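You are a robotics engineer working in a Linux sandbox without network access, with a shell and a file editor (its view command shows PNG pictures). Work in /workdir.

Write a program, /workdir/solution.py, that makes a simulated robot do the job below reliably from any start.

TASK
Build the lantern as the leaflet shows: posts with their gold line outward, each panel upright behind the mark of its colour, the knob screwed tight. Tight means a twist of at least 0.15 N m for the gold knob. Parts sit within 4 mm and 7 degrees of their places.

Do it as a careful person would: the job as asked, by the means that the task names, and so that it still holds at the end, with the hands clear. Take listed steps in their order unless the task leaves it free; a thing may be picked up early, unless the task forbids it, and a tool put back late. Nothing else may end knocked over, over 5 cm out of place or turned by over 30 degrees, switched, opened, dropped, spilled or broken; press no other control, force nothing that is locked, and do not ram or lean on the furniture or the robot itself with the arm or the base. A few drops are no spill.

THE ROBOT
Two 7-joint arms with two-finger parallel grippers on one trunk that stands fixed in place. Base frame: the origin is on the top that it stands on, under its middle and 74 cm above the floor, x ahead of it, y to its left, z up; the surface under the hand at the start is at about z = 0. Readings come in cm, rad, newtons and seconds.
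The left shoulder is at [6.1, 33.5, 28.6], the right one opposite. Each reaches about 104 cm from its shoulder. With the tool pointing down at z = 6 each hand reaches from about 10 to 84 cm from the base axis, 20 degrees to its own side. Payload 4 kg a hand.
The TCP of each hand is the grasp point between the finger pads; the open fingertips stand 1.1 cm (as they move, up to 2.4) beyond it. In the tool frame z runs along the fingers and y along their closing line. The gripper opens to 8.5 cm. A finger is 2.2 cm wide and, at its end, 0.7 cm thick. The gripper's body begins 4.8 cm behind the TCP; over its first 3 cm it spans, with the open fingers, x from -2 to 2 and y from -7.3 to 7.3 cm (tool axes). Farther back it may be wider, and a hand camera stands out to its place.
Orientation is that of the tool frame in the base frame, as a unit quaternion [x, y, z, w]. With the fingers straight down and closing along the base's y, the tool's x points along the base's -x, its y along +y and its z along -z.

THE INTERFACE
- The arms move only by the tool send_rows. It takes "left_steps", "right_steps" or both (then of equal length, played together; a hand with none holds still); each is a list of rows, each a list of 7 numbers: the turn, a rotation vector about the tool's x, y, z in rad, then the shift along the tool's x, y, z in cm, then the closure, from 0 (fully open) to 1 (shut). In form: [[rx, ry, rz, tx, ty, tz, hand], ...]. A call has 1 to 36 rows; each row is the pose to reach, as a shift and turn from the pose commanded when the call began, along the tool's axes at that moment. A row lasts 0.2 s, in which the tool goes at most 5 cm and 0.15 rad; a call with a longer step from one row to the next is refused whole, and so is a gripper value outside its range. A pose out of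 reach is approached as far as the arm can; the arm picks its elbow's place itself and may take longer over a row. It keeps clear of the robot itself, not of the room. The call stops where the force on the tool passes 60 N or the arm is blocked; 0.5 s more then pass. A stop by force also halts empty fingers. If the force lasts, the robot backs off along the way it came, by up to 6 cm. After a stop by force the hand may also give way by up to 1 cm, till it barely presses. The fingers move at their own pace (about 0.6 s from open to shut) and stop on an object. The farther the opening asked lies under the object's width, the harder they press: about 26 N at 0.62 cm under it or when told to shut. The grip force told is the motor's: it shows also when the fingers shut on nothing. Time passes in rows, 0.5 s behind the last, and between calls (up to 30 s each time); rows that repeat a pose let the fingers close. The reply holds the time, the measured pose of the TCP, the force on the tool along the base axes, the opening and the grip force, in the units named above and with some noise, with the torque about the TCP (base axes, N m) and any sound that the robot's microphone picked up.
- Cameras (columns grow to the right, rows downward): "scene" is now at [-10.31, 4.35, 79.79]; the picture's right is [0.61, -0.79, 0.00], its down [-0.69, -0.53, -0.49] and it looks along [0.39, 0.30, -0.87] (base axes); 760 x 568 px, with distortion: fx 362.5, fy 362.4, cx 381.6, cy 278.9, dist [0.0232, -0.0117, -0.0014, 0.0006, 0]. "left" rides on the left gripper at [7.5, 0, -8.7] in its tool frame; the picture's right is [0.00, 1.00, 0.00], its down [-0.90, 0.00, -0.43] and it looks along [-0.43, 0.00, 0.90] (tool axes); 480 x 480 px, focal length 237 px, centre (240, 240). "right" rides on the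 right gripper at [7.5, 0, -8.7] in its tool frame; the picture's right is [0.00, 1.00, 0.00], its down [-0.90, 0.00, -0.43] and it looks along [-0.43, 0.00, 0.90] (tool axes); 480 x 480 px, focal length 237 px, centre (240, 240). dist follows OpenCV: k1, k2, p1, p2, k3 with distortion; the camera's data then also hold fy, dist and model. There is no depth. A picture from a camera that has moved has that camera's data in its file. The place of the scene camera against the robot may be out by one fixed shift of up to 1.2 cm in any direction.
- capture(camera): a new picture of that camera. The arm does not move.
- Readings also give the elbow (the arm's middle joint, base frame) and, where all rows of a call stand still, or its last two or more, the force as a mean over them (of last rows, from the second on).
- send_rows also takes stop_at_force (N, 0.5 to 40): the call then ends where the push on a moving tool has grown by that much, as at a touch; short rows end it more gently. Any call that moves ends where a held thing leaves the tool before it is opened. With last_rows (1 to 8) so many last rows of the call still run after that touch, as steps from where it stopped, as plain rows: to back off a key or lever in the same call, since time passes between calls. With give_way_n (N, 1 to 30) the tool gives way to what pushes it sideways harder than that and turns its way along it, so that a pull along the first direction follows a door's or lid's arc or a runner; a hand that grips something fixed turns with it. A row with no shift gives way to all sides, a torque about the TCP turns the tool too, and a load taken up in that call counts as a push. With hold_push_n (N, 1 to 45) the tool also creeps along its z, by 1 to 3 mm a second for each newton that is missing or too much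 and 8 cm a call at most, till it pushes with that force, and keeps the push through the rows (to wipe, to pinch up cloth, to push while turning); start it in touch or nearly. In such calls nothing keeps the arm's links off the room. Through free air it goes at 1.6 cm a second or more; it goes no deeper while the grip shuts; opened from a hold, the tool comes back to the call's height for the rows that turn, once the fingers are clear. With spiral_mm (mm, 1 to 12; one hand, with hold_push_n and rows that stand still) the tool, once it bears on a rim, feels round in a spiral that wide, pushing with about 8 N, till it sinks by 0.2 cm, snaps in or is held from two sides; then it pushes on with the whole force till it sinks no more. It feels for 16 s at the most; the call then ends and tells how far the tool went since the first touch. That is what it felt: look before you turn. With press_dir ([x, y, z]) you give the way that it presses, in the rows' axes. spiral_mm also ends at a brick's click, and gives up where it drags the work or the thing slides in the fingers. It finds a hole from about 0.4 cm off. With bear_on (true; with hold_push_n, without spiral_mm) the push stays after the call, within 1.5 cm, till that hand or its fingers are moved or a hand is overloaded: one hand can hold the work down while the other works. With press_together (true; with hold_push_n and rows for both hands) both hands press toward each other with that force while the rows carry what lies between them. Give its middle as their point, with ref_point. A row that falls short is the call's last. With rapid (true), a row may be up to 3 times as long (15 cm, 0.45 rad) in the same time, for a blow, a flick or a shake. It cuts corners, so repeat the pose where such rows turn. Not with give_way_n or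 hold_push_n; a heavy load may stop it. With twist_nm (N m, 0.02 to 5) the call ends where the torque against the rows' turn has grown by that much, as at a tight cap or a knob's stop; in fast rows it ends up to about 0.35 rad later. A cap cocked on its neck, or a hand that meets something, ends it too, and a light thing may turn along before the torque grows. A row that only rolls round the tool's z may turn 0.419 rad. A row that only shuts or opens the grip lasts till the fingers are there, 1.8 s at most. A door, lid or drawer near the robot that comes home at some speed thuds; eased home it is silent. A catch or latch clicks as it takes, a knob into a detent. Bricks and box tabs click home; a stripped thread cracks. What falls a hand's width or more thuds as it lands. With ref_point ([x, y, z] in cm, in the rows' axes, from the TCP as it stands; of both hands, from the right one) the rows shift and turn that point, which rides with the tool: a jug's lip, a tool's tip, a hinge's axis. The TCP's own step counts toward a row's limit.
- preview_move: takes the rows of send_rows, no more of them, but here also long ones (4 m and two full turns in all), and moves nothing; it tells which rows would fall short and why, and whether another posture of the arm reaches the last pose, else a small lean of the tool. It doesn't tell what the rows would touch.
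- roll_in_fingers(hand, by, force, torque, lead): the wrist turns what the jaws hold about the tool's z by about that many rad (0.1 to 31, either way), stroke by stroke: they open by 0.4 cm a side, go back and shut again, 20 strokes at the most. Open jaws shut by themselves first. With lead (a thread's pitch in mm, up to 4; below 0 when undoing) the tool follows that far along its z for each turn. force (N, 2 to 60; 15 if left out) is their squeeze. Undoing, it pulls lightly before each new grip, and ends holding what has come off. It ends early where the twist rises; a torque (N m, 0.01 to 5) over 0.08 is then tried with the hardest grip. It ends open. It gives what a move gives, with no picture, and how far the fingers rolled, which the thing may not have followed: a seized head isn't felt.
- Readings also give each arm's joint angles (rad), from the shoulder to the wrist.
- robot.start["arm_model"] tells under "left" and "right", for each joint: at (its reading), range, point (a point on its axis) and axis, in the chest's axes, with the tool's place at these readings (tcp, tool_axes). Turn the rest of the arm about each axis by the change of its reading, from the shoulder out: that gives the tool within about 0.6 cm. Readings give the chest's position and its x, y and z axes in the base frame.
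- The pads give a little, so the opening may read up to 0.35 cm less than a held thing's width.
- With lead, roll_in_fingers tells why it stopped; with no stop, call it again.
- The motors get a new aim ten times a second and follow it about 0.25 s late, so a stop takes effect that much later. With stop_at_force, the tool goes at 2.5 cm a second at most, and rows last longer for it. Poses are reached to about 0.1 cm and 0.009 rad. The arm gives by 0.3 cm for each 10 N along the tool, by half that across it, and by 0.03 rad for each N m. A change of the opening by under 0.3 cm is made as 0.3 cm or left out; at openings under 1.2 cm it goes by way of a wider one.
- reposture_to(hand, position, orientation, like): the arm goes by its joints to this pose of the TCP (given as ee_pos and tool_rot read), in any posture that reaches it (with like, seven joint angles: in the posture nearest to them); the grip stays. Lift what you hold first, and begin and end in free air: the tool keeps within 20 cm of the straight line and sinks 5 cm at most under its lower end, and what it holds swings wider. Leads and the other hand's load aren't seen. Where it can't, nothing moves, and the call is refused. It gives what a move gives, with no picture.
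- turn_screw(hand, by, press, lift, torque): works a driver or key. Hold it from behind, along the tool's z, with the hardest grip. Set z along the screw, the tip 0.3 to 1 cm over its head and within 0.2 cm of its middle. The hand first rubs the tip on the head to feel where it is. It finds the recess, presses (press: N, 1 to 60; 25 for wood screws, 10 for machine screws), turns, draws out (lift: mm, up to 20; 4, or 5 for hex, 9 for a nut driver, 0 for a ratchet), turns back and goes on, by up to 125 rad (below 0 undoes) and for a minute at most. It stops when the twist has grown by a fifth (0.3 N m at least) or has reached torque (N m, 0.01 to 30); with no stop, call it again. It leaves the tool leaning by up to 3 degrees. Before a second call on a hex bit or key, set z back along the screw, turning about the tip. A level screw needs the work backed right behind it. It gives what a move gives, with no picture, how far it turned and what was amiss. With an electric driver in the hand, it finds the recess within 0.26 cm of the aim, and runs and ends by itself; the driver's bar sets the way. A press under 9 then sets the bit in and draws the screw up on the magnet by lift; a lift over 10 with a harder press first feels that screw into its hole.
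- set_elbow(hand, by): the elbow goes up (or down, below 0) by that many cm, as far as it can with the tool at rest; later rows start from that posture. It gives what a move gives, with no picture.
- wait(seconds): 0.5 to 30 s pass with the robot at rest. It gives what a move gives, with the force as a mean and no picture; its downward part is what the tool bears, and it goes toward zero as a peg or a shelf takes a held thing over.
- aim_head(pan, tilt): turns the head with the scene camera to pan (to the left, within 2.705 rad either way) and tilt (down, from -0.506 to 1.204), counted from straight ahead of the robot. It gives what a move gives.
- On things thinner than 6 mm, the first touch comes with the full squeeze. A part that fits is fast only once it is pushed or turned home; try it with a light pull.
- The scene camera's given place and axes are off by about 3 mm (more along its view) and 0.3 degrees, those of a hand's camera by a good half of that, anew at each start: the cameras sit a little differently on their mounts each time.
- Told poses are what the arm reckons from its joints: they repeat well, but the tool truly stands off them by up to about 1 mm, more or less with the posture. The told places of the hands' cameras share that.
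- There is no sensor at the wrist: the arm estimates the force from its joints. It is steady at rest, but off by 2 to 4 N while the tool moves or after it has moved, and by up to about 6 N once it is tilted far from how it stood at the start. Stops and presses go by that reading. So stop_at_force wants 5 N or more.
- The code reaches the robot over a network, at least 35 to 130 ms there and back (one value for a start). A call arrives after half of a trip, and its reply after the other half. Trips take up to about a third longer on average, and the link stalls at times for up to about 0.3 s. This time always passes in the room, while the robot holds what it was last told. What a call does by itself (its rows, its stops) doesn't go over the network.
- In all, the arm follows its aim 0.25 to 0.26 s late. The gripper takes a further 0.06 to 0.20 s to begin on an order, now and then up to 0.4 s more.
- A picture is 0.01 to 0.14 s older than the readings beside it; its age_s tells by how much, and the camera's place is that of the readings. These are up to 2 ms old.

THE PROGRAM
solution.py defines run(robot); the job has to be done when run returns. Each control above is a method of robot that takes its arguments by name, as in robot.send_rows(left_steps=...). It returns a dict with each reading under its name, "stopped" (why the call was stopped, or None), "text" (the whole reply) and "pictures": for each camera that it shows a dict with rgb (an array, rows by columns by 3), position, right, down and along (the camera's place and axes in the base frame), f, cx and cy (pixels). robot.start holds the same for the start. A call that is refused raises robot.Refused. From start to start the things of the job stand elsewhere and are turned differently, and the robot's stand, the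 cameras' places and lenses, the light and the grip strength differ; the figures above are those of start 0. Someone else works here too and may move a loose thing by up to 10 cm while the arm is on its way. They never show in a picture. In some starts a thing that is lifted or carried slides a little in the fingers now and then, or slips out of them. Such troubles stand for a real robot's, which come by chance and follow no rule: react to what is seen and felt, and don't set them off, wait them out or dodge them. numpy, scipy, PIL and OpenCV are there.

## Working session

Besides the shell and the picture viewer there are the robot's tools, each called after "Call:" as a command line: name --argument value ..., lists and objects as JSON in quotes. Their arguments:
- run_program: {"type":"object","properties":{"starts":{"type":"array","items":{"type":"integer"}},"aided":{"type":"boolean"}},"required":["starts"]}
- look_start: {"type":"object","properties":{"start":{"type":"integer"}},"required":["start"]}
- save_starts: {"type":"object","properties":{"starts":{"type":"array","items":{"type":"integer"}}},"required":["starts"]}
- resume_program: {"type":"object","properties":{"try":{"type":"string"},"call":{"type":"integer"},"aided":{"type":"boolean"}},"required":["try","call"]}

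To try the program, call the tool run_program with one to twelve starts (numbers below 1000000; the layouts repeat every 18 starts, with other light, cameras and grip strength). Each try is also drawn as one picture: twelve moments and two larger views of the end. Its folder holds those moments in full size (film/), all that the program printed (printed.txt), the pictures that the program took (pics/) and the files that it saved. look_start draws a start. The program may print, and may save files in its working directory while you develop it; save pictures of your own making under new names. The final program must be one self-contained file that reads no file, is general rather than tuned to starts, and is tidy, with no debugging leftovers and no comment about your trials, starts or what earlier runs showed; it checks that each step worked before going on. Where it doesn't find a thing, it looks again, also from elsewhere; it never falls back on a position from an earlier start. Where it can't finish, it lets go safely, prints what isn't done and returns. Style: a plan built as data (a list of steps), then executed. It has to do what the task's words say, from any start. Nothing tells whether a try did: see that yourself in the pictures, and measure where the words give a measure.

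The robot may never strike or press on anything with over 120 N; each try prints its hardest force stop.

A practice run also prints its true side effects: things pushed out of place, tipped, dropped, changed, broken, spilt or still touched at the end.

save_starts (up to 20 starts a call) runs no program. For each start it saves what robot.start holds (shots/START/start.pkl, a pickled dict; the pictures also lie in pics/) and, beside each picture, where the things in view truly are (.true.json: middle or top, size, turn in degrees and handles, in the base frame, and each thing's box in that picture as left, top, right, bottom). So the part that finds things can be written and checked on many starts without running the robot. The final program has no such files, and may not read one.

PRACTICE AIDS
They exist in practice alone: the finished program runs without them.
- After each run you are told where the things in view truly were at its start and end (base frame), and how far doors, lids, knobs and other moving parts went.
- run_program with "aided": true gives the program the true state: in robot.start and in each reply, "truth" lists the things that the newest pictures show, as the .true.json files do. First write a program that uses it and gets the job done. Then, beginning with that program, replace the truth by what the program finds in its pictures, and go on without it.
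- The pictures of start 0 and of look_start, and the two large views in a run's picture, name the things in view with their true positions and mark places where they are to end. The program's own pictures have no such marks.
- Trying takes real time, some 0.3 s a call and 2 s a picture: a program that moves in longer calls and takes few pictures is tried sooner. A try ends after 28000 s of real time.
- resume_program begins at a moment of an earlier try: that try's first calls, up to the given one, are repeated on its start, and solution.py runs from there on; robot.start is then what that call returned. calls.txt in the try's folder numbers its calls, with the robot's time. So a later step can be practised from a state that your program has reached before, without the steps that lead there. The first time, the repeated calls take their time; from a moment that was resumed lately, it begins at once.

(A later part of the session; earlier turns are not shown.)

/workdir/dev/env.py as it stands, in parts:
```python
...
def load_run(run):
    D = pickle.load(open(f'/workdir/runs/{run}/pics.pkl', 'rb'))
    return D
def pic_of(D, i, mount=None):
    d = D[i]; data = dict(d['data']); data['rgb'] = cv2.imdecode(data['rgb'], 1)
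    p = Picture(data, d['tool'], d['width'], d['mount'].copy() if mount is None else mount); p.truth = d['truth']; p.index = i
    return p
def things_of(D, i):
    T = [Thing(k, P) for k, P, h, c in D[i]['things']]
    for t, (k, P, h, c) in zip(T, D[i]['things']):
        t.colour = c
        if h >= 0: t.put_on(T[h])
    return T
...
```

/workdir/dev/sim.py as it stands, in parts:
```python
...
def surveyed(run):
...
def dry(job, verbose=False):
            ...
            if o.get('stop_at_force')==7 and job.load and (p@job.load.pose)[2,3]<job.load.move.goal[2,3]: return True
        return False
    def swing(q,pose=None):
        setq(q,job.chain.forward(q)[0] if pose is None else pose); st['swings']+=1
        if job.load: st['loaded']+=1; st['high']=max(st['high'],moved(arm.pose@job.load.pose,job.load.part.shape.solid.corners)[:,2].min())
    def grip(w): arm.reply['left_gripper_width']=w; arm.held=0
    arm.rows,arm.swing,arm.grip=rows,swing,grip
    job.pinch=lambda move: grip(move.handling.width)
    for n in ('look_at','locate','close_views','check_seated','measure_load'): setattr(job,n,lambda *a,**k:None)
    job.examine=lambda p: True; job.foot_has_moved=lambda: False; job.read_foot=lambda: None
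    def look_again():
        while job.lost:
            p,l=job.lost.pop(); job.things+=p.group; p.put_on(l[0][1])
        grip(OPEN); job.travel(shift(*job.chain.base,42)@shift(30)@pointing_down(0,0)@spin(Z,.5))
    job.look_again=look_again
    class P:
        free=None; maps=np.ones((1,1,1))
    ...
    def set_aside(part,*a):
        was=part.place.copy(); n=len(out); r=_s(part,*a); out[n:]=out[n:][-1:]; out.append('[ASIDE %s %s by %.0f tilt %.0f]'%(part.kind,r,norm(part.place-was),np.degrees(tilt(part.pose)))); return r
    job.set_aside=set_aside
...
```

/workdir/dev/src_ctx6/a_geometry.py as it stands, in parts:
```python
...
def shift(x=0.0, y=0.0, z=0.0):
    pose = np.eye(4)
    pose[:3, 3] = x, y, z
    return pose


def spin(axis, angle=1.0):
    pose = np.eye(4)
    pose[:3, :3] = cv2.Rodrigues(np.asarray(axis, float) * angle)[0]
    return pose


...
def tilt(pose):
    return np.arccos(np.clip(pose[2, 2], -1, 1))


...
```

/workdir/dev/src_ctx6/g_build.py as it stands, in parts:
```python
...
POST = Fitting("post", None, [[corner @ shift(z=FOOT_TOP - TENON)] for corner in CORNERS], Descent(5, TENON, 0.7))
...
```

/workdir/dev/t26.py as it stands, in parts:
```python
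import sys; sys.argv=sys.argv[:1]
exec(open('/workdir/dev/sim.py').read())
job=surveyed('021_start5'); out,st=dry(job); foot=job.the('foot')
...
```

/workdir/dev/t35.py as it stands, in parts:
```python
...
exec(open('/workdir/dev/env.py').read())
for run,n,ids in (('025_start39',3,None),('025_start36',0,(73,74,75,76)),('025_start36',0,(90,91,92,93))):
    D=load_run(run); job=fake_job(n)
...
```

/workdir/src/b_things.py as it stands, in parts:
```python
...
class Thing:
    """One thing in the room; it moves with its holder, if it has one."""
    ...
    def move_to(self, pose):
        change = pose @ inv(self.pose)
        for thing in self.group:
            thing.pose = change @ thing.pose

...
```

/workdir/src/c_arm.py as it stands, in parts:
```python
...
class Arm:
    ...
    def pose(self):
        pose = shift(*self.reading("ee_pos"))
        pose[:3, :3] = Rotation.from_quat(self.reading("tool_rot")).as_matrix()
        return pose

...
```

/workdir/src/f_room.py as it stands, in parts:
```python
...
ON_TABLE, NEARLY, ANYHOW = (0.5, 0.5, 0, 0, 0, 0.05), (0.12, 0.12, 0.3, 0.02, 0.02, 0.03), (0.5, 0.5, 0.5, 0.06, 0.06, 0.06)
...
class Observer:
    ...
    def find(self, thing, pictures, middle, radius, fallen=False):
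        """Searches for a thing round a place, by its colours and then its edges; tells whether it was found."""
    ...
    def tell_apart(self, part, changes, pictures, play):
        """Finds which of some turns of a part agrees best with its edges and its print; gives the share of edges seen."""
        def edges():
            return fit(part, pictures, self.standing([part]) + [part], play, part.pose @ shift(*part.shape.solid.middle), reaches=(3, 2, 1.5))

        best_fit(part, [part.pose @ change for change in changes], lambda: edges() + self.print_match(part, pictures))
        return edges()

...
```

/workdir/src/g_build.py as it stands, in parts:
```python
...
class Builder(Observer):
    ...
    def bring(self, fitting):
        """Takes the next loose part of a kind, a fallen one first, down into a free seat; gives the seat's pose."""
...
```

View /workdir/dev/o.png

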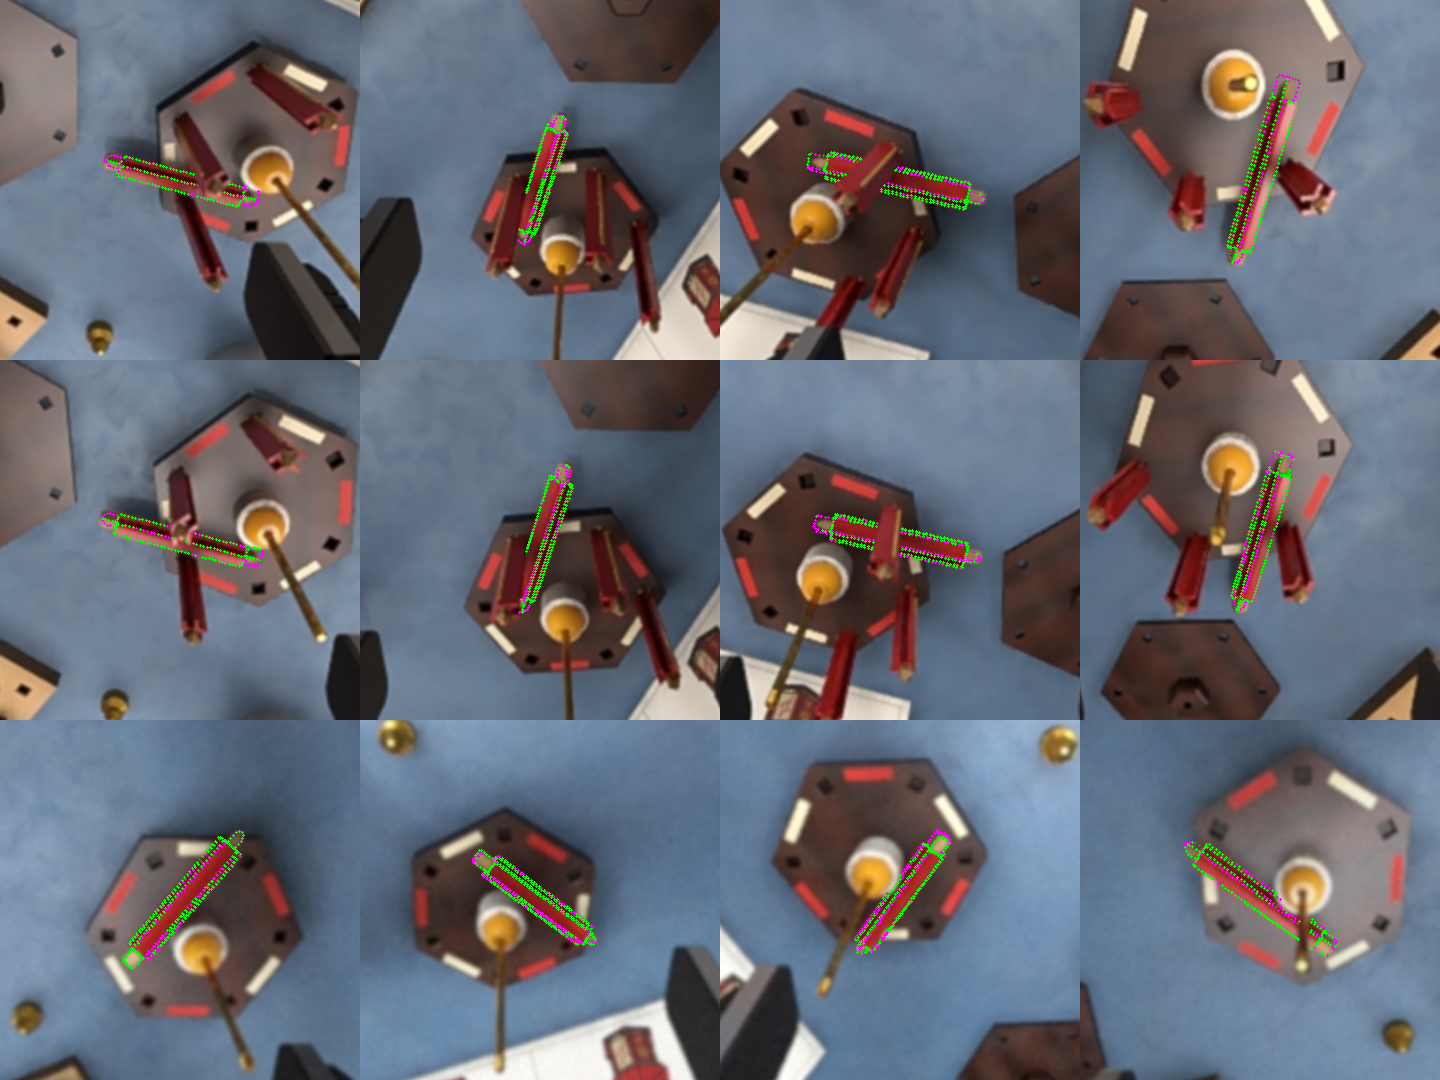

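```bash
cd /workdir; python - <<'EOF'
s=open('/workdir/dev/sim.py').read()
s=s.replace("for n in ('look_at','locate','close_views','check_seated','measure_load')","for n in ('look_at','locate','close_views','check_seated','measure_load')")
open('/workdir/dev/sim.py','w').write(s)
EOF
cat > dev/t36.py <<'EOF'
import sys; sys.argv=sys.argv[:1]
exec(open('/workdir/dev/sim.py').read())
for run,ids in (('025_start39',(55,56,57,58)),('025_start36',(90,91,92,93))):
  for flip in (0,1):
    D=load_run(run); job=surveyed(run); job.things=things_of(D,ids[0]); P=[pic_of(D,i) for i in ids]; part=Thing('post',np.eye(4))
    t=[t for p in P for t in p.truth if t['name'].endswith('post') and t['tilt']>20][0]
    job.find(part,P,np.array(t['centre']),12,True); job.things.append(part)
    print(job.tell_apart(part,part.shape.likenesses,P,ANYHOW), part.pose[:3,2], part.pose[:3,0])
    if flip: part.move_to(part.pose@shift(z=13.6)@spin(X,np.pi))
    out,st=dry(job); t0=time.time()
    try: job.bring(POST); out.append('tilt %.0f'%np.degrees(tilt(part.pose)))
    except Trouble as e: out.append(str(e))
    print(run,'%.0fs'%(time.time()-t0),*out)
EOF
python dev/t36.py
```

```text
0.7033567525370804 [ 0.967 -0.253  0.003] [-0.067 -0.268 -0.961]
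025_start39 5s po2@10 [ASIDE post False by 0 tilt 90] po3@-18 tilt 90
0.7033567525370804 [ 0.967 -0.253  0.003] [-0.067 -0.268 -0.961]
025_start39 4s po2@10 [ASIDE post False by 0 tilt 90] po3@-18 tilt 90
0.7670961347869177 [ 0.127 -0.992  0.001] [ 0.525  0.066 -0.848]
025_start36 9s po5@10 [ASIDE post False by 0 tilt 90] po5@10 tilt 90
0.7670961347869177 [ 0.127 -0.992  0.001] [ 0.525  0.066 -0.848]
025_start36 5s po3@45 [ASIDE post True by 30 tilt 0] po4@10 tilt 0
```

```bash
cd /workdir; ls; wc -l src/*.py dev/*.py; cat dev/build.sh; cat dev/patch.py; cat src/z_dev.py
```

```text
dev
pics
runs
shots
solution.py
src
start0
   198 src/a_geometry.py
   137 src/b_things.py
   151 src/c_arm.py
   315 src/d_vision.py
   217 src/e_plan.py
   323 src/f_room.py
   444 src/g_build.py
    99 src/z_dev.py
    63 dev/base.py
    11 dev/crop.py
    17 dev/e1.py
    10 dev/ed.py
    64 dev/env.py
    20 dev/exp_survey.py
    92 dev/kin.py
    13 dev/lows.py
    10 dev/mont.py
     2 dev/patch.py
    15 dev/patch_knob.py
    10 dev/shares.py
    73 dev/sim.py
    24 dev/sim2.py
    16 dev/stops.py
    12 dev/t1.py
    18 dev/t10.py
    10 dev/t11.py
    24 dev/t12.py
    18 dev/t13.py
    32 dev/t14.py
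    12 dev/t15.py
    19 dev/t16.py
     9 dev/t17.py
    22 dev/t18.py
     8 dev/t19.py
    14 dev/t2.py
    17 dev/t20.py
    30 dev/t21.py
    15 dev/t22.py
    20 dev/t23.py
    13 dev/t24.py
    13 dev/t25.py
    16 dev/t26.py
    10 dev/t27.py
    23 dev/t28.py
    19 dev/t29.py
    29 dev/t3.py
     8 dev/t30.py
     5 dev/t31.py
    16 dev/t32.py
    28 dev/t33.py
    22 dev/t34.py
    15 dev/t35.py
    13 dev/t36.py
    21 dev/t4.py
    12 dev/t5.py
    25 dev/t6.py
    31 dev/t7.py
    29 dev/t8.py
    26 dev/t9.py
   117 dev/vis.py
  3095 total
#!/bin/bash
cd /workdir/src
{ for f in a_geometry b_things c_arm d_vision e_plan f_room g_build; do cat $f.py; [ $f != g_build ] && printf '\n\n'; done
if [ "$1" != clean ]; then cat ../dev/patch.py z_dev.py; fi; } > /workdir/solution.py
python -m py_compile /workdir/solution.py; rm -rf /workdir/__pycache__

DEV_WRAP = ['survey', 'read_foot', 'read_posts', 'read_panels', 'set_aside', 'assemble', 'lower', 'check_seated', 'screw_knob', 'turn_home!', 'recover', 'find_lost', 'examine', 'put_back', 'give_up']

# ======== dev logging
import pickle, traceback, time
np.set_printoptions(precision=3, suppress=True, linewidth=200)
_log = open('log.txt', 'w'); _pics = []; _truth = {}; _J = []
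def log(*a): print(*a, file=_log, flush=True)
def _f(v, n=2): return '[' + ' '.join(('%.' + str(n) + 'f') % x for x in v) + ']'
_call = Arm.call; _n = [0]; _verbose = [False]
def call(self, control, aim, **kw):
    t0 = time.time()
    try:
        return _call(self, control, aim, **kw)
    finally:
        r = self.reply; _n[0] += 1
        extra = [l for l in r['text'].split('\n') if not l.startswith(('left', 'right', 'chest', 'head', 'time'))]
        extra = ['TOUCH' if 'changed by as much' in e else e for e in extra]
        if _verbose[0] or extra:
            log('   #%d' % _n[0], control[:4], 't%.0f' % r['time_s'], _f(self.pose[:3, 3]), 'e', _f((self.pose - aim)[:3, 3]) if aim is not None else '', 'F', _f(self.reading('wrist_force'), 0), 'w', self.width, *extra)
Arm.call = call
Job = Builder
_picture = Job.picture
def picture(self, *a, **k):
    cap = self.robot.capture; got = {}
    class R:
        def capture(s, **kw):
            got.update(cap(**kw)); return got
    real, self.robot = self.robot, R()
    try: p = _picture(self, *a, **k)
    finally: self.robot = real
    _n[0] += 1
    d = dict(got['pictures']['left']); d['rgb'] = cv2.imencode('.png', d['rgb'])[1]
    p.index = len(_pics); p.truth = got.get('truth') or []
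    _pics.append(dict(data=d, tool=self.arm.pose, width=self.arm.opening, truth=p.truth, mount=self.mount.copy(), call=_n[0],
        things=[(t.kind, t.pose, self.things.index(t.holder) if t.holder else -1, t.colour) for t in self.things], load=self.load and self.things.index(self.load.part)))
    return p
Job.picture = picture
def _err(thing, pictures):
    c = [t for p in pictures[-1:] for t in p.truth if t['name'].endswith(thing.kind)]
    if not c: return ''
    mid = moved(thing.pose, thing.shape.solid.middle)
    t = min(c, key=lambda t: norm(mid - t['centre']))
    rep = np.degrees(thing.shape.repeat) or 1e-9
    return 'T %s yaw %.1f tilt %s/%.0f' % (_f(t['centre'] - mid), (t['yaw'] - np.degrees(heading(thing.pose)) + rep / 2) % rep - rep / 2, t['tilt'], np.degrees(tilt(thing.pose)))
_fit = fit; _quiet = [False]
def fit(thing, pictures, *a, **kw):
    before = thing.pose
    share = _fit(thing, pictures, *a, **kw); _last[:] = [pictures]
    d = unscrew(inv(before) @ thing.pose)
    if not _quiet[0]: log('  fit', thing.kind, [p.index for p in pictures][-2:], 's%.2f' % share, 'd', _f(d[:3]), _f(d[3:] * 1000, 0), 'z %.2f' % thing.place[2], _err(thing, pictures))
    return share
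_best = best_fit; _last = []
def best_fit(thing, starts, merit):
    before = thing.pose; M = []; _quiet[0] = True
    try: r = _best(thing, starts, lambda: M.append(merit()) or M[-1])
    finally: _quiet[0] = False
    d = unscrew(inv(before) @ thing.pose)
    log('  best', thing.kind, [p.index for p in _last[0]][-2:], _f(sorted(M)[::-1][:3]), 'd', _f(d[:3]), _f(d[3:] * 1000, 0), 'z %.2f' % thing.place[2], _err(thing, _last[0]))
    return r
_fallen = search_fallen
def search_fallen(*a):
    r = _fallen(*a); log('  fallen', a[0].kind, *['%.2f %s %.0f' % (x[0], _f(x[1][:3, 3], 1), np.degrees(tilt(x[1]))) for x in r[:1]]); return r
_agreement = agreement
def agreement(*a):
    r = _agreement(*a)
    if r < 0.3: log('  agree', a[0][0].kind, '%.2f' % r)
    return r
_search = search
def search(*a):
    r = _search(*a); log('  search', a[0].kind, *['%.2f %s' % (x[0], _f(x[1][:3, 3], 1)) for x in r[:1]]); return r
_choose = choose_moves
def choose_moves(*a, **kw):
    t0 = time.process_time(); r = _choose(*a, **kw)
    if r: log(' moves', a[0][0].kind, ['%.1f@%d' % (m.cost, round(np.degrees(np.arcsin(-m.grasp[2, 0])))) for m in r], 'q', *[_f(q) for m in r[:1] for q in (m.pick_angles, m.place_angles)], '%.1fs' % (time.process_time() - t0))
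    return r
_pinch = Job.pinch
def pinch(self, move):
    try: _pinch(self, move)
    finally: log('  pinch', move.part.kind, 't%.0f' % self.arm.reply['time_s'], 'w %.2f' % self.arm.width, 'lean %.0f' % np.degrees(np.arcsin(-move.grasp[2, 0])))
Job.pinch = pinch
def _wrap(name, verbose=False):
    f = getattr(Job, name)
    def g(self, *a, **kw):
        log(name.upper(), '#%d' % _n[0], *[x if isinstance(x, str) else x.kind for x in a if isinstance(x, (str, Thing, Fitting))]); _J[:] = [self]
        old, _verbose[0] = _verbose[0], verbose
        try: return f(self, *a, **kw)
        except Trouble as e:
            log('  TROUBLE', name, e); raise
        finally: _verbose[0] = old
    setattr(Job, name, g)
for _name in DEV_WRAP: _wrap(_name.rstrip('!'), _name.endswith('!'))
PLAN = [s._replace(action=getattr(Job, s.action.__name__)) for s in PLAN]
_run = run
def run(robot):
    t0 = time.time()
    try: _run(robot)
    except Exception:
        log(traceback.format_exc()); print(traceback.format_exc()[-400:])
    log('END mount', _J and _J[0].mount, 'cpu %.0f wall %.0f' % (time.process_time(), time.time() - t0))
    pickle.dump(_pics, open('pics.pkl', 'wb'))
```

```bash
cd /workdir; cat src/a_geometry.py src/b_things.py
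```

```text
"""Builds the six-sided lantern with the left arm and its hand camera.

Lengths are in cm and angles in rad; poses are 4 x 4 matrices in the base frame.
Every thing is a set of convex pieces, which serve to find it in pictures and to
keep the arm clear of it.
"""
from collections import namedtuple
from contextlib import suppress
from copy import copy
from functools import lru_cache, partial
from itertools import combinations, product

import cv2
import numpy as np
from scipy.linalg import eigvalsh
from scipy.optimize import linear_sum_assignment
from scipy.sparse.csgraph import dijkstra
from scipy.spatial import ConvexHull, cKDTree
from scipy.spatial.transform import Rotation


class Trouble(Exception):
    """A step did not work out as planned."""


class NoWay(Trouble):
    """The arm can't get somewhere; nothing has moved."""


class Slipped(Trouble):
    """The held part has left the fingers."""


# ---------------------------------------------------------------- geometry

X, Y, Z = np.eye(3)
DEG = np.pi / 180
SIXTH = np.pi / 3
inv, norm = np.linalg.inv, np.linalg.norm


def shift(x=0.0, y=0.0, z=0.0):
    pose = np.eye(4)
    pose[:3, 3] = x, y, z
    return pose


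def spin(axis, angle=1.0):
    pose = np.eye(4)
    pose[:3, :3] = cv2.Rodrigues(np.asarray(axis, float) * angle)[0]
    return pose


def screw(six):
    """The pose for a shift and a rotation vector."""
    return shift(*six[:3]) @ spin(six[3:])


def unscrew(pose):
    return np.r_[pose[:3, 3], Rotation.from_matrix(pose[:3, :3]).as_rotvec()]


def moved(pose, points):
    return points @ pose[:3, :3].T + pose[:3, 3]


def thinned(points, pitch):
    return points[np.unique(np.round(points / pitch), axis=0, return_index=True)[1]]


def heading(pose):
    return np.arctan2(pose[1, 0], pose[0, 0])


def tilt(pose):
    return np.arccos(np.clip(pose[2, 2], -1, 1))


def turns(pose, count):
    return [pose @ spin(Z, k * 2 * np.pi / count) for k in range(count)]


def pointing_down(yaw, lean):
    """A tool that points down; a lean above 0 puts its camera on the under side."""
    return spin(Z, yaw) @ spin(Y, np.pi - lean)


class Piece:
    """A convex solid of one colour."""

    def __init__(self, points, colour=None, pose=np.eye(4)):
        points = moved(pose, np.array(points, float))
        hull = ConvexHull(points)
        self.colour = colour
        self.corners = points[hull.vertices]
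        self.triangles = points[hull.simplices]
        self.planes = hull.equations[np.unique(hull.equations.round(3) + 0.0, axis=0, return_index=True)[1]]

    def edges(self):
        """Each edge's two ends and the normals of its two faces."""
        on = abs(self.corners @ self.planes[:, :3].T + self.planes[:, 3]) < 2e-3
        for i, j in combinations(range(len(on)), 2):
            faces = self.planes[on[i] & on[j], :3]
            if len(faces) == 2:
                yield self.corners[i], self.corners[j], faces[0], faces[1]

    def skin(self, pitch):
        """Points all over the surface, about pitch apart."""
        points = []
        for a, b, c in self.triangles:
            n = int(np.ceil(max(norm(b - a), norm(c - a), norm(c - b)) / pitch))
            u, v = (np.array([(i, j) for i in range(n + 1) for j in range(n + 1 - i)]) / n).T
            points.append(a + u[:, None] * (b - a) + v[:, None] * (c - a))
        return thinned(np.concatenate([self.corners] + points), pitch / 1.3)


def box(xs, ys, zs, colour=None, pose=np.eye(4)):
    """A box; a single number for xs or ys is a width about the middle."""
    xs, ys = ((-s / 2, s / 2) if np.isscalar(s) else s for s in (xs, ys))
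    return Piece(list(product(xs, ys, zs)), colour, pose)


def lathe(sides, profile, colour=None, pose=np.eye(4)):
    """A many-sided solid from (radius, height) pairs, with a corner on the x axis."""
    angles = np.arange(sides) * 2 * np.pi / sides
    return Piece([(r * np.cos(a), r * np.sin(a), z) for r, z in profile for a in angles], colour, pose)


def rounded(sides, profile, colour):
    """A many-sided solid with a face across the x axis."""
    return lathe(sides, profile, colour, spin(Z, np.pi / sides))


class Solid:
    """Several convex pieces, for quick tests on many points."""

    def __init__(self, pieces):
        self.pieces = pieces
        self.planes = np.concatenate([p.planes for p in pieces])
        self.firsts = np.cumsum([0] + [len(p.planes) for p in pieces[:-1]])
        self.corners = np.concatenate([p.corners for p in pieces])
        self.first_corners = np.cumsum([0] + [len(p.corners) for p in pieces[:-1]])
        self.low, self.high = self.corners.min(0), self.corners.max(0)
        self.middle = (self.low + self.high) / 2
        self.radius = norm(self.corners - self.middle, axis=1).max()

    def distances(self, points):
        """From each point to each piece."""
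        return np.maximum.reduceat(points @ self.planes[:, :3].T + self.planes[:, 3], self.firsts, axis=1)

    def hides(self, points, eye, slack=0.03):
        """Which points lie behind the solid as seen from the eye."""
        rays = points - eye
        height = self.planes[:, :3] @ eye + self.planes[:, 3] + slack
        rate = rays @ self.planes[:, :3].T
        cross = -height / np.where(abs(rate) < 1e-9, 1e-9, rate)
        enter = np.maximum.reduceat(np.where(rate <= -1e-9, cross, 0), self.firsts, axis=1)
        leave = np.minimum.reduceat(np.where(rate > -1e-9, cross, 1), self.firsts, axis=1)
        return (np.maximum(enter, 0) < np.minimum(leave, 1)).any(1)


# ---------------------------------------------------------------- the hand

OPEN = 8.5


def linkage(width):
    """The angle of the finger links and the place (y, z) of a fingertip's pivot."""
    angle = np.arccos((width / 2 - 0.57) / np.hypot(3.7, 4.4)) - np.arctan2(4.4, 3.7)
    return angle, np.array([width / 2 + 0.75, -7.75 + 3.7 * np.sin(angle) + 4.4 * np.cos(angle)])


def fingertip(width):
    """How far the fingertips stand beyond the TCP."""
    return linkage(width)[1][1] + 4.45


@lru_cache(None)
def hand(width):
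    """The gripper, its camera and the wrist in the tool frame."""
    angle, pivot = linkage(width)
    driver, spring = np.array([3.06, -8.35]), np.array([1.32, -7.75])
    knuckle = driver + 3.17 * np.array([np.cos(angle - 0.12), np.sin(angle - 0.12)])
    coupler = pivot + (1.8, -0.65)
    ring = np.array([(np.cos(a), np.sin(a)) for a in np.arange(8) * np.pi / 4])
    pad = [(width / 2 + y, pivot[1] + z) for y, z in ((0, 0.6), (0, 4.45), (0.7, 4.45), (1.35, 1.4))]
    outlines = [(1.1, pad),
                (1.35, [*(pivot + 0.6 * ring), *(coupler + 0.6 * ring), pad[3]]),
                (1.95, [*(pivot + 0.55 * ring), *(spring + 0.55 * ring)]),
                (1.4, [*(driver + 0.8 * ring), *(knuckle + 0.8 * ring), *(coupler + 0.6 * ring)])]
    fingers = [Piece([(x, side * y, z) for y, z in outline for x in (-half, half)])
               for half, outline in outlines for side in (-1, 1)]
    return Solid(fingers + [box(4.0, 4.6, (-8, -4.8)),
                            lathe(12, [(2.2, -6.5), (3.9, -9.5), (3.9, -14.2)]),
                            box((-5.7, 0), 5.0, (-13, -8)),
                            box((0, 10.0), 4.8, (-12.5, -8)),
                            box((0, 8.5), 10.0, (-19.5, -14.5)),
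                            lathe(10, [(5.0, -14.2), (5.0, -32)])])
# ---------------------------------------------------------------- the things

FOOT_TOP, ROD_TOP, RING = 2.0, 19.7, 7.2
TENON, SHOULDER, POST_LENGTH = 1.4, 12.35, 13.6
PANEL_HEIGHT, FRAME, PLATE, ROOF_TOP = 10.8, 0.43, 0.8, 4.6
CROWN_SEAT, ROOF_SEAT = FOOT_TOP - TENON + SHOULDER, 14.5
KNOB_SEAT = ROOF_SEAT + ROOF_TOP
CORNERS = [spin(Z, k * SIXTH) @ shift(RING) for k in range(6)]
SIDES = [spin(Z, (k + 0.5) * SIXTH) for k in range(6)]
POST_RACK = (9.5, 15.9, 2.4)
POST_SLOTS = [shift(x, y, 0.8) for x, y in product((-2.5, 2.5), (-5.5, 0, 5.5))]
PANEL_SLOTS = [shift(x, y, 0.6) for x, y in product((-4.2, 4.2), (-4.0, 0, 4.0))]
# Spots (x, z) on a panel's face that are redder (1) or less red (-1) than its ground: blossoms or a coin.
PANEL_PRINTS = {"cream": (1, [(-0.8, 8.95), (-1.65, 5.1), (1.35, 6.6), (1.45, 3.2)]),
                "red": (-1, [(-1.1, 6.9), (1.1, 6.9), (-0.8, 7.7), (0.8, 7.7)])}


def post_pieces():
    body = (TENON, SHOULDER)
    core = [(0.61, 0), (0.234, 0.655), (-0.684, 0.125), (-0.684, -0.125), (0.234, -0.655)]
    pieces = [Piece([(x, y, z) for x, y in core for z in body], "red"),
              box(1.08, 1.08, (0, TENON), "tan"),
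              rounded(4, [(0.495, SHOULDER), (0.495, POST_LENGTH - 0.4), (0.18, POST_LENGTH)], "tan")]
    for side, rail in product((-1, 1), ((0.28, 0.53), (-0.53, -0.28))):
        pieces.append(box((0.3, 0.96), rail, body, "red", spin(Z, side * 2 * SIXTH)))
    return pieces


def either_way_up(length, count):
    return turns(np.eye(4), count) + turns(shift(z=length) @ spin(X, np.pi), count)


class Shape:
    """What all things of one kind share: their solid, edges and points to look at.

    rests are the poses in which it is searched for on the table; likenesses are
    the turns after which it looks much the same from afar. A framed thing is darker
    than its prints and its surroundings, so that each edge has a known bright side.
    """

    def __init__(self, pieces, prints=(), repeat=2 * np.pi, pitch=1.0, rests=(np.eye(4),), likenesses=(np.eye(4),), framed=False):
        self.solid, self.repeat, self.rests, self.likenesses = Solid(pieces), repeat, rests, likenesses
        self.hull = Piece(self.solid.corners)
        self.skin = thinned(np.concatenate([piece.skin(max(pitch, 0.9)) for piece in pieces]), 0.5)
        lines = [(a, b, first, second, (first + second) * framed) for piece in pieces for a, b, first, second in piece.edges()]
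        for piece in prints:
            face = pieces[0].planes[(pieces[0].planes @ np.r_[piece.corners.mean(0), 1]).argmax(), :3]
            lines += [(a, b, face, -face, (face - first - second) * framed) for a, b, first, second in piece.edges()
                      if max(first @ face, second @ face) > 0.99]
        edges = np.array([(a + (b - a) * part, (b - a) / norm(b - a), *rest) for a, b, *rest in lines
                          for part in np.linspace(0, 1, 2 * int(norm(b - a) / pitch * 2 + 1) + 1)[1::2]])
        point, _, first, second, _ = edges.transpose(1, 0, 2)
        bare = [self.solid.distances(point + 0.02 * way).min(1) > 0
                for way in (first + second, 2 * first - second, 2 * second - first)]
        self.edges = edges[np.all(bare, axis=0) | ((first * second).sum(1) < -0.99)]
        probes = []
        for piece in [*pieces, *prints]:
            for point in piece.skin(pitch):
                normal = piece.planes[piece.planes @ np.r_[point, 1] > -1e-3, :3].mean(0)
                inward = (piece.corners.mean(0) - point) * (0.12 if piece in pieces else 0.4)
                probes.append((point + inward, normal, piece.colour))
        self.probes, self.normals, self.colours = map(np.array, zip(*probes))


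SHAPES = {
    "foot": Shape([lathe(6, [(9.2, 0), (9.2, FOOT_TOP)], "brown"), lathe(8, [(0.3, FOOT_TOP), (0.3, ROD_TOP)], "any")],
                  [box(1.2, 1.2, (FOOT_TOP - 0.02, FOOT_TOP), "any", corner) for corner in CORNERS]
                  + [box((6.8, 7.68), 3.68, (FOOT_TOP - 0.02, FOOT_TOP), "mark", side) for side in SIDES], SIXTH),
    "crown": Shape([lathe(6, [(9.0, 0), (9.0, PLATE)], "brown"), lathe(6, [(2.0, PLATE), (2.0, 2.55), (1.72, 2.8)], "brown")],
                   [box(0.86, 0.86, (PLATE - 0.02, PLATE), "brown", corner) for corner in CORNERS], SIXTH),
    "roof": Shape([lathe(6, [(10.0, 0), (10.0, 0.8), (2.4, 3.2)], "red"), rounded(20, [(1.46, 3.2), (1.46, ROOF_TOP)], "red")],
                  repeat=SIXTH),
    "lamp": Shape([rounded(24, [(2.02, 0), (2.02, 2.8)], "white"), rounded(24, [(1.62, 2.8), (1.45, 4.2), (0.87, 4.8)], "gold")],
                  repeat=0, pitch=0.7),
    "knob": Shape([rounded(20, [(1.28, 0), (1.37, 0.12), (1.37, 1.35), (0.6, 1.8)], "gold"),
                   rounded(20, [(0.6, 1.8), (0.88, 2.28), (0.85, 2.72), (0.15, 3.3)], "gold")],
                  repeat=0, pitch=0.6, rests=(np.eye(4), shift(-1, 0, 1.33) @ spin(Y, np.pi / 2))),
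    "post": Shape(post_pieces(), pitch=0.6, rests=(), likenesses=either_way_up(POST_LENGTH, 12)),
    "panel": Shape([box(6.2, 0.4, (0, PANEL_HEIGHT), "any")],
                   [box(6.2 - 2 * FRAME, (0.18, 0.2), (FRAME, PANEL_HEIGHT - FRAME), "any", side) for side in turns(np.eye(4), 2)],
                   np.pi, 0.8, rests=(), likenesses=either_way_up(PANEL_HEIGHT, 2), framed=True),
    "post rack": Shape([box(*POST_RACK[:2], (0, POST_RACK[2]), "tan")], repeat=np.pi),
    "panel rack": Shape([box(17.0, 11.5, (0, 2.2), "tan")], repeat=np.pi),
    "carton": Shape([box(22.0, 15.0, (0, 12.0), "tan")], repeat=np.pi, pitch=2.5),
    "leaflet": Shape([Piece([(x, y, z) for x, z in ((7, 0), (-7, 0), (-7, 26.6)) for y in (-21, 21)], "white")], pitch=2.5),
}


class Thing:
    """One thing in the room; it moves with its holder, if it has one."""

    def __init__(self, kind, pose, holder=None):
        self.kind, self.shape, self.pose = kind, SHAPES[kind], pose
        self.holder, self.load, self.colour = None, [], None
        self.put_on(holder)

    def put_on(self, holder):
        if self.holder:
            self.holder.load.remove(self)
        if holder:
            holder.load.append(self)
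        self.holder = holder

    @property
    def group(self):
        return [self, *self.load]

    @property
    def place(self):
        return self.pose[:3, 3]

    @property
    def middle(self):
        return moved(self.pose, self.shape.solid.middle)

    def move_to(self, pose):
        change = pose @ inv(self.pose)
        for thing in self.group:
            thing.pose = change @ thing.pose

    def is_near(self, pose):
        """Whether it fills much the same room as it would in another pose."""
        corners = self.shape.solid.corners
        return cKDTree(moved(pose, corners)).query(moved(self.pose, corners))[0].max() < 0.45

    def laid_flat(self, faces):
        """The nearest pose in which it lies on the table on one of some planes of its hull."""
        face = faces[(faces[:, :3] @ self.pose[2, :3]).argmin()]
        normal = self.pose[:3, :3] @ face[:3]
        axis = np.cross(Z, normal)
        pose = shift(*self.middle) @ spin(axis / max(norm(axis), 1e-9), np.arccos(min(-normal[2], 1))) @ shift(*-self.middle) @ self.pose
        return shift(z=-face[3] - pose[2, 3]) @ pose

    def settle(self):
        """Takes it to rest flat on the table if it nearly does."""
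        if self.is_near(flat := self.laid_flat(self.shape.hull.planes)):
            self.move_to(flat)
```

```bash
cd /workdir; cat src/e_plan.py
```

```text
# ---------------------------------------------------------------- planning grips and paths

Handling = namedtuple("Handling", "width opening rise yaws leans spots rolls lying", defaults=[(0,), False])
Grasp = namedtuple("Grasp", "pose cost")
Move = namedtuple("Move", "cost part goal handling grasp pick_angles place_angles")

# Per kind: its width in the fingers, their opening beforehand, how high it is lifted straight up, the ways
# the fingers may close and lean in degrees, and spots (sideways, lowest finger corner, fingertip overhang).
LEANS = (0, 10, -10, 18, -18, 25, -25, 32, -32, 40, -40)
HANDLING = {
    "lamp": Handling(3.85, 5.8, 5.0, range(0, 360, 20), (0, 20, -20, 36, 40, -56, -62), ((0, 0.35, 1.0),)),
    "post": Handling(1.55, 3.0, 15.5, (90, 270), LEANS, ((-0.16, 9.7, 1.0), (-0.16, 10.4, 1.0))),
    "panel": Handling(6.2, 7.2, 12.5, (90, 270), LEANS, ((0, 8.5, 1.0),)),
    "crown": Handling(3.45, 5.5, 4.0, range(0, 360, 60), (0, 12, -12, 24, -24, -36, -46, -55, -62), ((0, 1.05, 0.8),)),
    "roof": Handling(2.9, 5.0, 4.0, range(0, 360, 30), (0, 12, -12, -24, -36), ((0, 3.42, 0.7),)),
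    "knob": Handling(2.75, 4.6, 5.0, range(0, 360, 30), (0,), ((0, 0.4, 0.45),)),
}
# Grips that serve only to put a part somewhere else. For a lying part a spot is that of the pads'
# deepest corner: sideways, along the part's axis, and beyond that axis.
SLANTS, SQUARE = (45, -45, 35, -35, 55, -55, 65, -65), (90, -90, 70, -70, 110, -110, 45, -45, 135, -135)
REGRIPS = {
    "foot": [Handling(0.6, 3.0, 1.5, range(0, 360, 30), (0, -15, 15, -30, 30), ((0, 15.5, 1.0),))],
    "lamp": [Handling(3.85, 5.2, 3.0, range(0, 360, 15), (*LEANS, -48, -56, -62), ((0, 1.3, 1.0),)),
             Handling(3.1, 4.1, 3.0, range(0, 360, 5), (0, *range(-16, -32, -2)), ((0, 3.1, 0.5),), (0, 8, -8, 16, -16))],
    "post": [Handling(1.95, 3.8, 6.0, range(0, 360, 30), SLANTS, tuple(product([-0.1], (9.0, 7.0), (0.75, 0.36))), lying=True)],
    "panel": [Handling(6.2, 7.2, 12.5, (90, 270), (*SLANTS, *LEANS), ((0, 8.5, 1.0),)),
              Handling(6.2, 7.2, 6.0, (90, 270), SLANTS, ((0, 8.5, 0.07), (0, 6.5, 0.07)), lying=True)],
    "crown": [HANDLING["crown"]],
    "roof": [HANDLING["roof"]],
    "knob": [Handling(2.75, 4.6, 4.0, range(0, 360, 18), (20, -20, 45, -45), ((0, 0.22, 0.45),))],
}
# Grips that serve only to lay a fallen part down in a better way.
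FLAT_GRIPS = {
    "lamp": Handling(3.85, 5.2, 4.0, range(0, 360, 15), SQUARE, ((0, 1.4, 1.0),), lying=True),
    "post": Handling(1.95, 3.8, 6.0, range(0, 360, 30), SQUARE, tuple(product([-0.1], (6.8, 9.6, 4.0, 11.4, 2.3), (0.75, 0.36))), lying=True),
    "panel": Handling(6.2, 7.2, 6.0, (90, 270), SQUARE, tuple(product([0], (5.4, 7.5, 3.3, 9.3, 1.5), (0.07,))), lying=True),
    "knob": Handling(2.75, 4.6, 4.0, range(0, 360, 18), SQUARE, ((0, 0.8, 0.9),), lying=True),
}
BACK_OFF = 7.0
NEEDED = np.array([0.12] * 2 + [0.3] * 6 + [0.4, 0.6, 0.6, 0.6, 0.8, 0.8])


@lru_cache(None)
def grasps(handling):
    """The tool's poses on a part, in the part's own frame."""
    found = []
    for yaw, lean, roll, spot in product(handling.yaws, handling.leans, handling.rolls, handling.spots):
        (side, along, depth), slant, tip = spot, lean * DEG, fingertip(handling.width)
        if handling.lying:
            pose = (shift(side, 0, along) @ spin(Z, yaw * DEG) @ shift(depth * np.sign(lean)) @ pointing_down(0, slant)
                    @ shift(1.1 * np.sign(lean * (90 - abs(lean))), 0, -tip))
        else:
            pose = (shift(side, 0, along + depth * np.cos(slant) + 1.1 * abs(np.sin(slant))) @ pointing_down(yaw * DEG, slant)
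                    @ spin(X, roll * DEG) @ shift(z=depth - tip))
        found.append(Grasp(pose, ((abs(lean) - handling.leans[0]) / 25) ** 2 + abs(roll) / 5 + 0.4 * handling.spots.index(spot)))
    return found


def tube(a, b, radius):
    """Points on an upright or slanting column from a to b."""
    ring = [radius * np.array([np.cos(angle), np.sin(angle), 0]) for angle in np.arange(12) * np.pi / 6]
    return (np.linspace(a, b, int(norm(np.subtract(b, a)) / 2) + 2)[:, None] + ring).reshape(-1, 3)


class Space:
    """The room that the things and the robot's own parts leave for the arm."""

    def __init__(self, chain, fixed, things):
        self.chain = chain
        self.points = np.concatenate([fixed] + [moved(thing.pose, thing.shape.skin) for thing in things])
        self.tall = self.points[self.points[:, 2] > 10][::3]

    def gaps(self, pose, solid, extra=np.zeros((0, 3))):
        """The room round each piece of a solid, up to 4 cm."""
        near = self.points[norm(self.points - moved(pose, solid.middle), axis=1) < solid.radius + 4]
        local = moved(inv(pose), np.r_[near, extra])
        local = local[((local > solid.low - 4) & (local < solid.high + 4)).all(1)]
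        above_table = np.minimum.reduceat(moved(pose, solid.corners)[:, 2], solid.first_corners)
        return np.minimum(solid.distances(local).min(0, initial=4), above_table)

    def room(self, angles, width, load=None):
        """The least room round the hand, and round the forearm and the load."""
        pose, joints, _ = self.chain.forward(angles)
        upper_arm = tube(joints[1], joints[3], 5.5)
        forearm = np.linspace(joints[3], joints[5], 7)[1:]
        tall = self.tall[norm(self.tall - forearm[3], axis=1) < 25]
        rest = min(norm(tall[:, None] - forearm, axis=2).min(initial=10), forearm[:, 2].min()) - 5
        if load:
            rest = min(rest, self.gaps(pose @ load.pose, load.part.shape.solid, upper_arm).min())
        return self.gaps(pose, hand(width), upper_arm).min(), rest

    def strain(self, angles):
        """How awkward a posture is: near the joints' ends, twisted, or with a straight wrist."""
        spare = np.minimum(angles - self.chain.low, self.chain.high - angles)
        return (3 * (ramp(spare, 0.45, 0.1) ** 2).sum() + 3 * ramp(abs(angles[5]), 0.45, 0.1)
                + abs(angles[2]) + ramp(abs(angles[4]), 1.2, 2.5))

    def follow(self, stops):
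        """Cost and best posture at the first of some (pose, opening) stops, for going on to all the others."""
        options = []
        for swivel in (0, 0.4, -0.4, 0.8, -0.8, 1.2, -1.2):
            for first in self.chain.postures(stops[0][0], swivel):
                postures = [self.chain.reach(pose, first) for pose, _ in stops]
                if all(angles is not None for angles in postures):
                    options.append((max(map(self.strain, postures)) + abs(np.array(postures) - first).max(), postures))
            if options and min(cost for cost, _ in options) < abs(swivel) + 0.6:
                break
        crowding = 0
        for pose, width in stops if options else ():
            ratio = self.gaps(pose, hand(width)) / NEEDED
            if ratio.min() < 1:
                return np.inf, None
            crowding = max(crowding, 2 * (ramp(ratio, 3, 1) ** 2).sum())
        for cost, postures in sorted(options, key=lambda option: option[0]):
            rooms = [self.room(self.chain.exact(stops[i][0], postures[i]), stops[i][1]) for i in (0, -1)]
            if (np.array(rooms) > (0.05, 1)).all():
                return cost + crowding, postures[0]
        return np.inf, None

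    def access(self, pose, handling, rise):
        """Cost and posture for coming to a pose with open fingers and for lifting the part from there."""
        if pose[2, 2] > -0.3:
            return np.inf, None
        return self.follow([(pose @ shift(z=-back), handling.opening) for back in (0, 2.5, BACK_OFF)]
                           + [(shift(z=up) @ pose, handling.width) for up in (0, rise / 3, rise)])

    def route(self, start, goal, width, load):
        """Postures that lead clear of everything from one posture to another, by a short and low way."""
        def room(angles):
            return min(self.room(angles, width, load))

        def exits(angles, swings):
            pose = self.chain.forward(angles)[0]
            out = pose[:2, 3] - self.chain.base
            ways = [shift(*(out * (radius / norm(out) - 1)), up)
                    for up, radius in product((0, 4, 10, 18, 28), (norm(out), norm(out) / 2 + 22, 40, 29))]
            found = [q for q in (self.chain.reach(way @ pose, angles) for way in ways[1:]) if q is not None]
            return [q for q in (q + np.eye(7)[0] * swing for q, swing in product(found, swings)) if room(q) > 1.5]

        ends = [(self.chain.forward(angles)[0][:3, 3], room(angles)) for angles in (start, goal)]

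        @lru_cache(None)
        def clear(a, b, margin):
            count = int(abs(np.subtract(a, b)) @ (60, 60, 30, 45, 25, 30, 10) / 2.5) + 2
            for angles in np.random.default_rng(0).permutation(np.linspace(a, b, count)):
                place = self.chain.forward(angles)[0][:3, 3]
                if room(angles) < min(margin, *(min(0.7 * gap, gap - 0.1) + 0.1 * norm(place - end) for end, gap in ends)):
                    return False
            return True

        def wander(margin):
            """A winding way, from two trees of postures that grow at random till they meet."""
            rng, trees = np.random.default_rng(0), ([[tuple(start)]], [[tuple(goal)]])
            for k in range(1500):
                aim = np.clip(start + (goal - start) * rng.random() + rng.normal(size=7) * 0.6, self.chain.low + 0.1, self.chain.high - 0.1)
                paths = []
                for tree, reach in ((trees[k % 2], 0.4), (trees[1 - k % 2], 1.5)):
                    path = tree[norm([path[-1] for path in tree] - aim, axis=1).argmin()]
                    aim = path[-1] + (aim - path[-1]) * min(1, reach / norm(aim - path[-1]))
                    if not clear(path[-1], tuple(aim), margin):
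                        break
                    paths.append(path + [tuple(aim)])
                    tree.append(paths[-1])
                if len(paths) == 2 and np.allclose(paths[0][-1], aim):
                    return paths[0][1:] + paths[1][1:-1]
            return []

        for swings, margin in (((), 3), ((0,), 3), ((0, 0.25, -0.25), 1.8), (None, 1.8)):
            nodes = np.array([start, goal, *(wander(margin) if swings is None else exits(start, swings) + exits(goal, swings))])
            lengths = norm(nodes[:, None, :4] - nodes[:, :4], axis=2) + 0.15
            while (before := dijkstra(lengths, indices=0, return_predecessors=True)[1])[1] >= 0:
                path = [1]
                while path[0]:
                    path.insert(0, before[path[0]])
                blocked = next(((i, j) for i, j in zip(path, path[1:]) if not clear(tuple(nodes[i]), tuple(nodes[j]), margin)), None)
                if not blocked:
                    return list(nodes[path[1:]])
                lengths[blocked] = 0
        raise NoWay("there is no clear way for the arm")


def choose_moves(parts, places, handling, drop, space_without, variety):
    """A move for each part such that all get one of the places, the easiest first.

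    Each place is a list of equally good poses; the part comes down to it from drop above.
    A variety above 0 shuffles the liking for the grips, so that a new try differs from the last.
    """
    spaces, goals, known = [space_without(part) for part in parts], np.array(places), {}

    def access(index, pose, rise):
        key = index, rise, (pose.round(2) + 0.0).tobytes()
        if key not in known:
            known[key] = spaces[index].access(pose, handling, rise)
        return known[key]

    options = [grasp for grasp in grasps(handling)
               if len(parts) > 1 or access(0, parts[0].pose @ grasp.pose, handling.rise)[1] is not None]
    likings = np.array([grasp.cost for grasp in options]) + variety * np.random.default_rng(variety).random(len(options))
    base = likings + np.array([norm(goals[..., :2, 3] - part.place[:2], axis=-1) / 15 for part in parts])[..., None]
    picks, puts = np.zeros((len(parts), len(options))), np.zeros((*goals.shape[:2], len(options)))
    moves, settled = [], not options
    while not settled:
        total = (picks[:, None, None] + puts + base).reshape(len(parts), len(places), -1)
        moves, settled = [], True
        for i, j in zip(*linear_sum_assignment(np.minimum(total.min(2), 1e3))):
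            if np.isinf(total[i, j].min()):
                continue
            variant, k = divmod(total[i, j].argmin(), len(options))
            picks[i, k], pick = access(i, parts[i].pose @ options[k].pose, handling.rise)
            if pick is not None:
                puts[j, variant, k], place = access(0, goals[j, variant] @ options[k].pose, drop)
            cost = picks[i, k] + puts[j, variant, k] + base[i, j, variant, k]
            if cost < total[i, j].min() + 0.5:
                moves.append(Move(cost, parts[i], goals[j, variant], handling, options[k].pose, pick, place))
            else:
                settled = False
    return sorted(moves, key=lambda move: move.cost)
```

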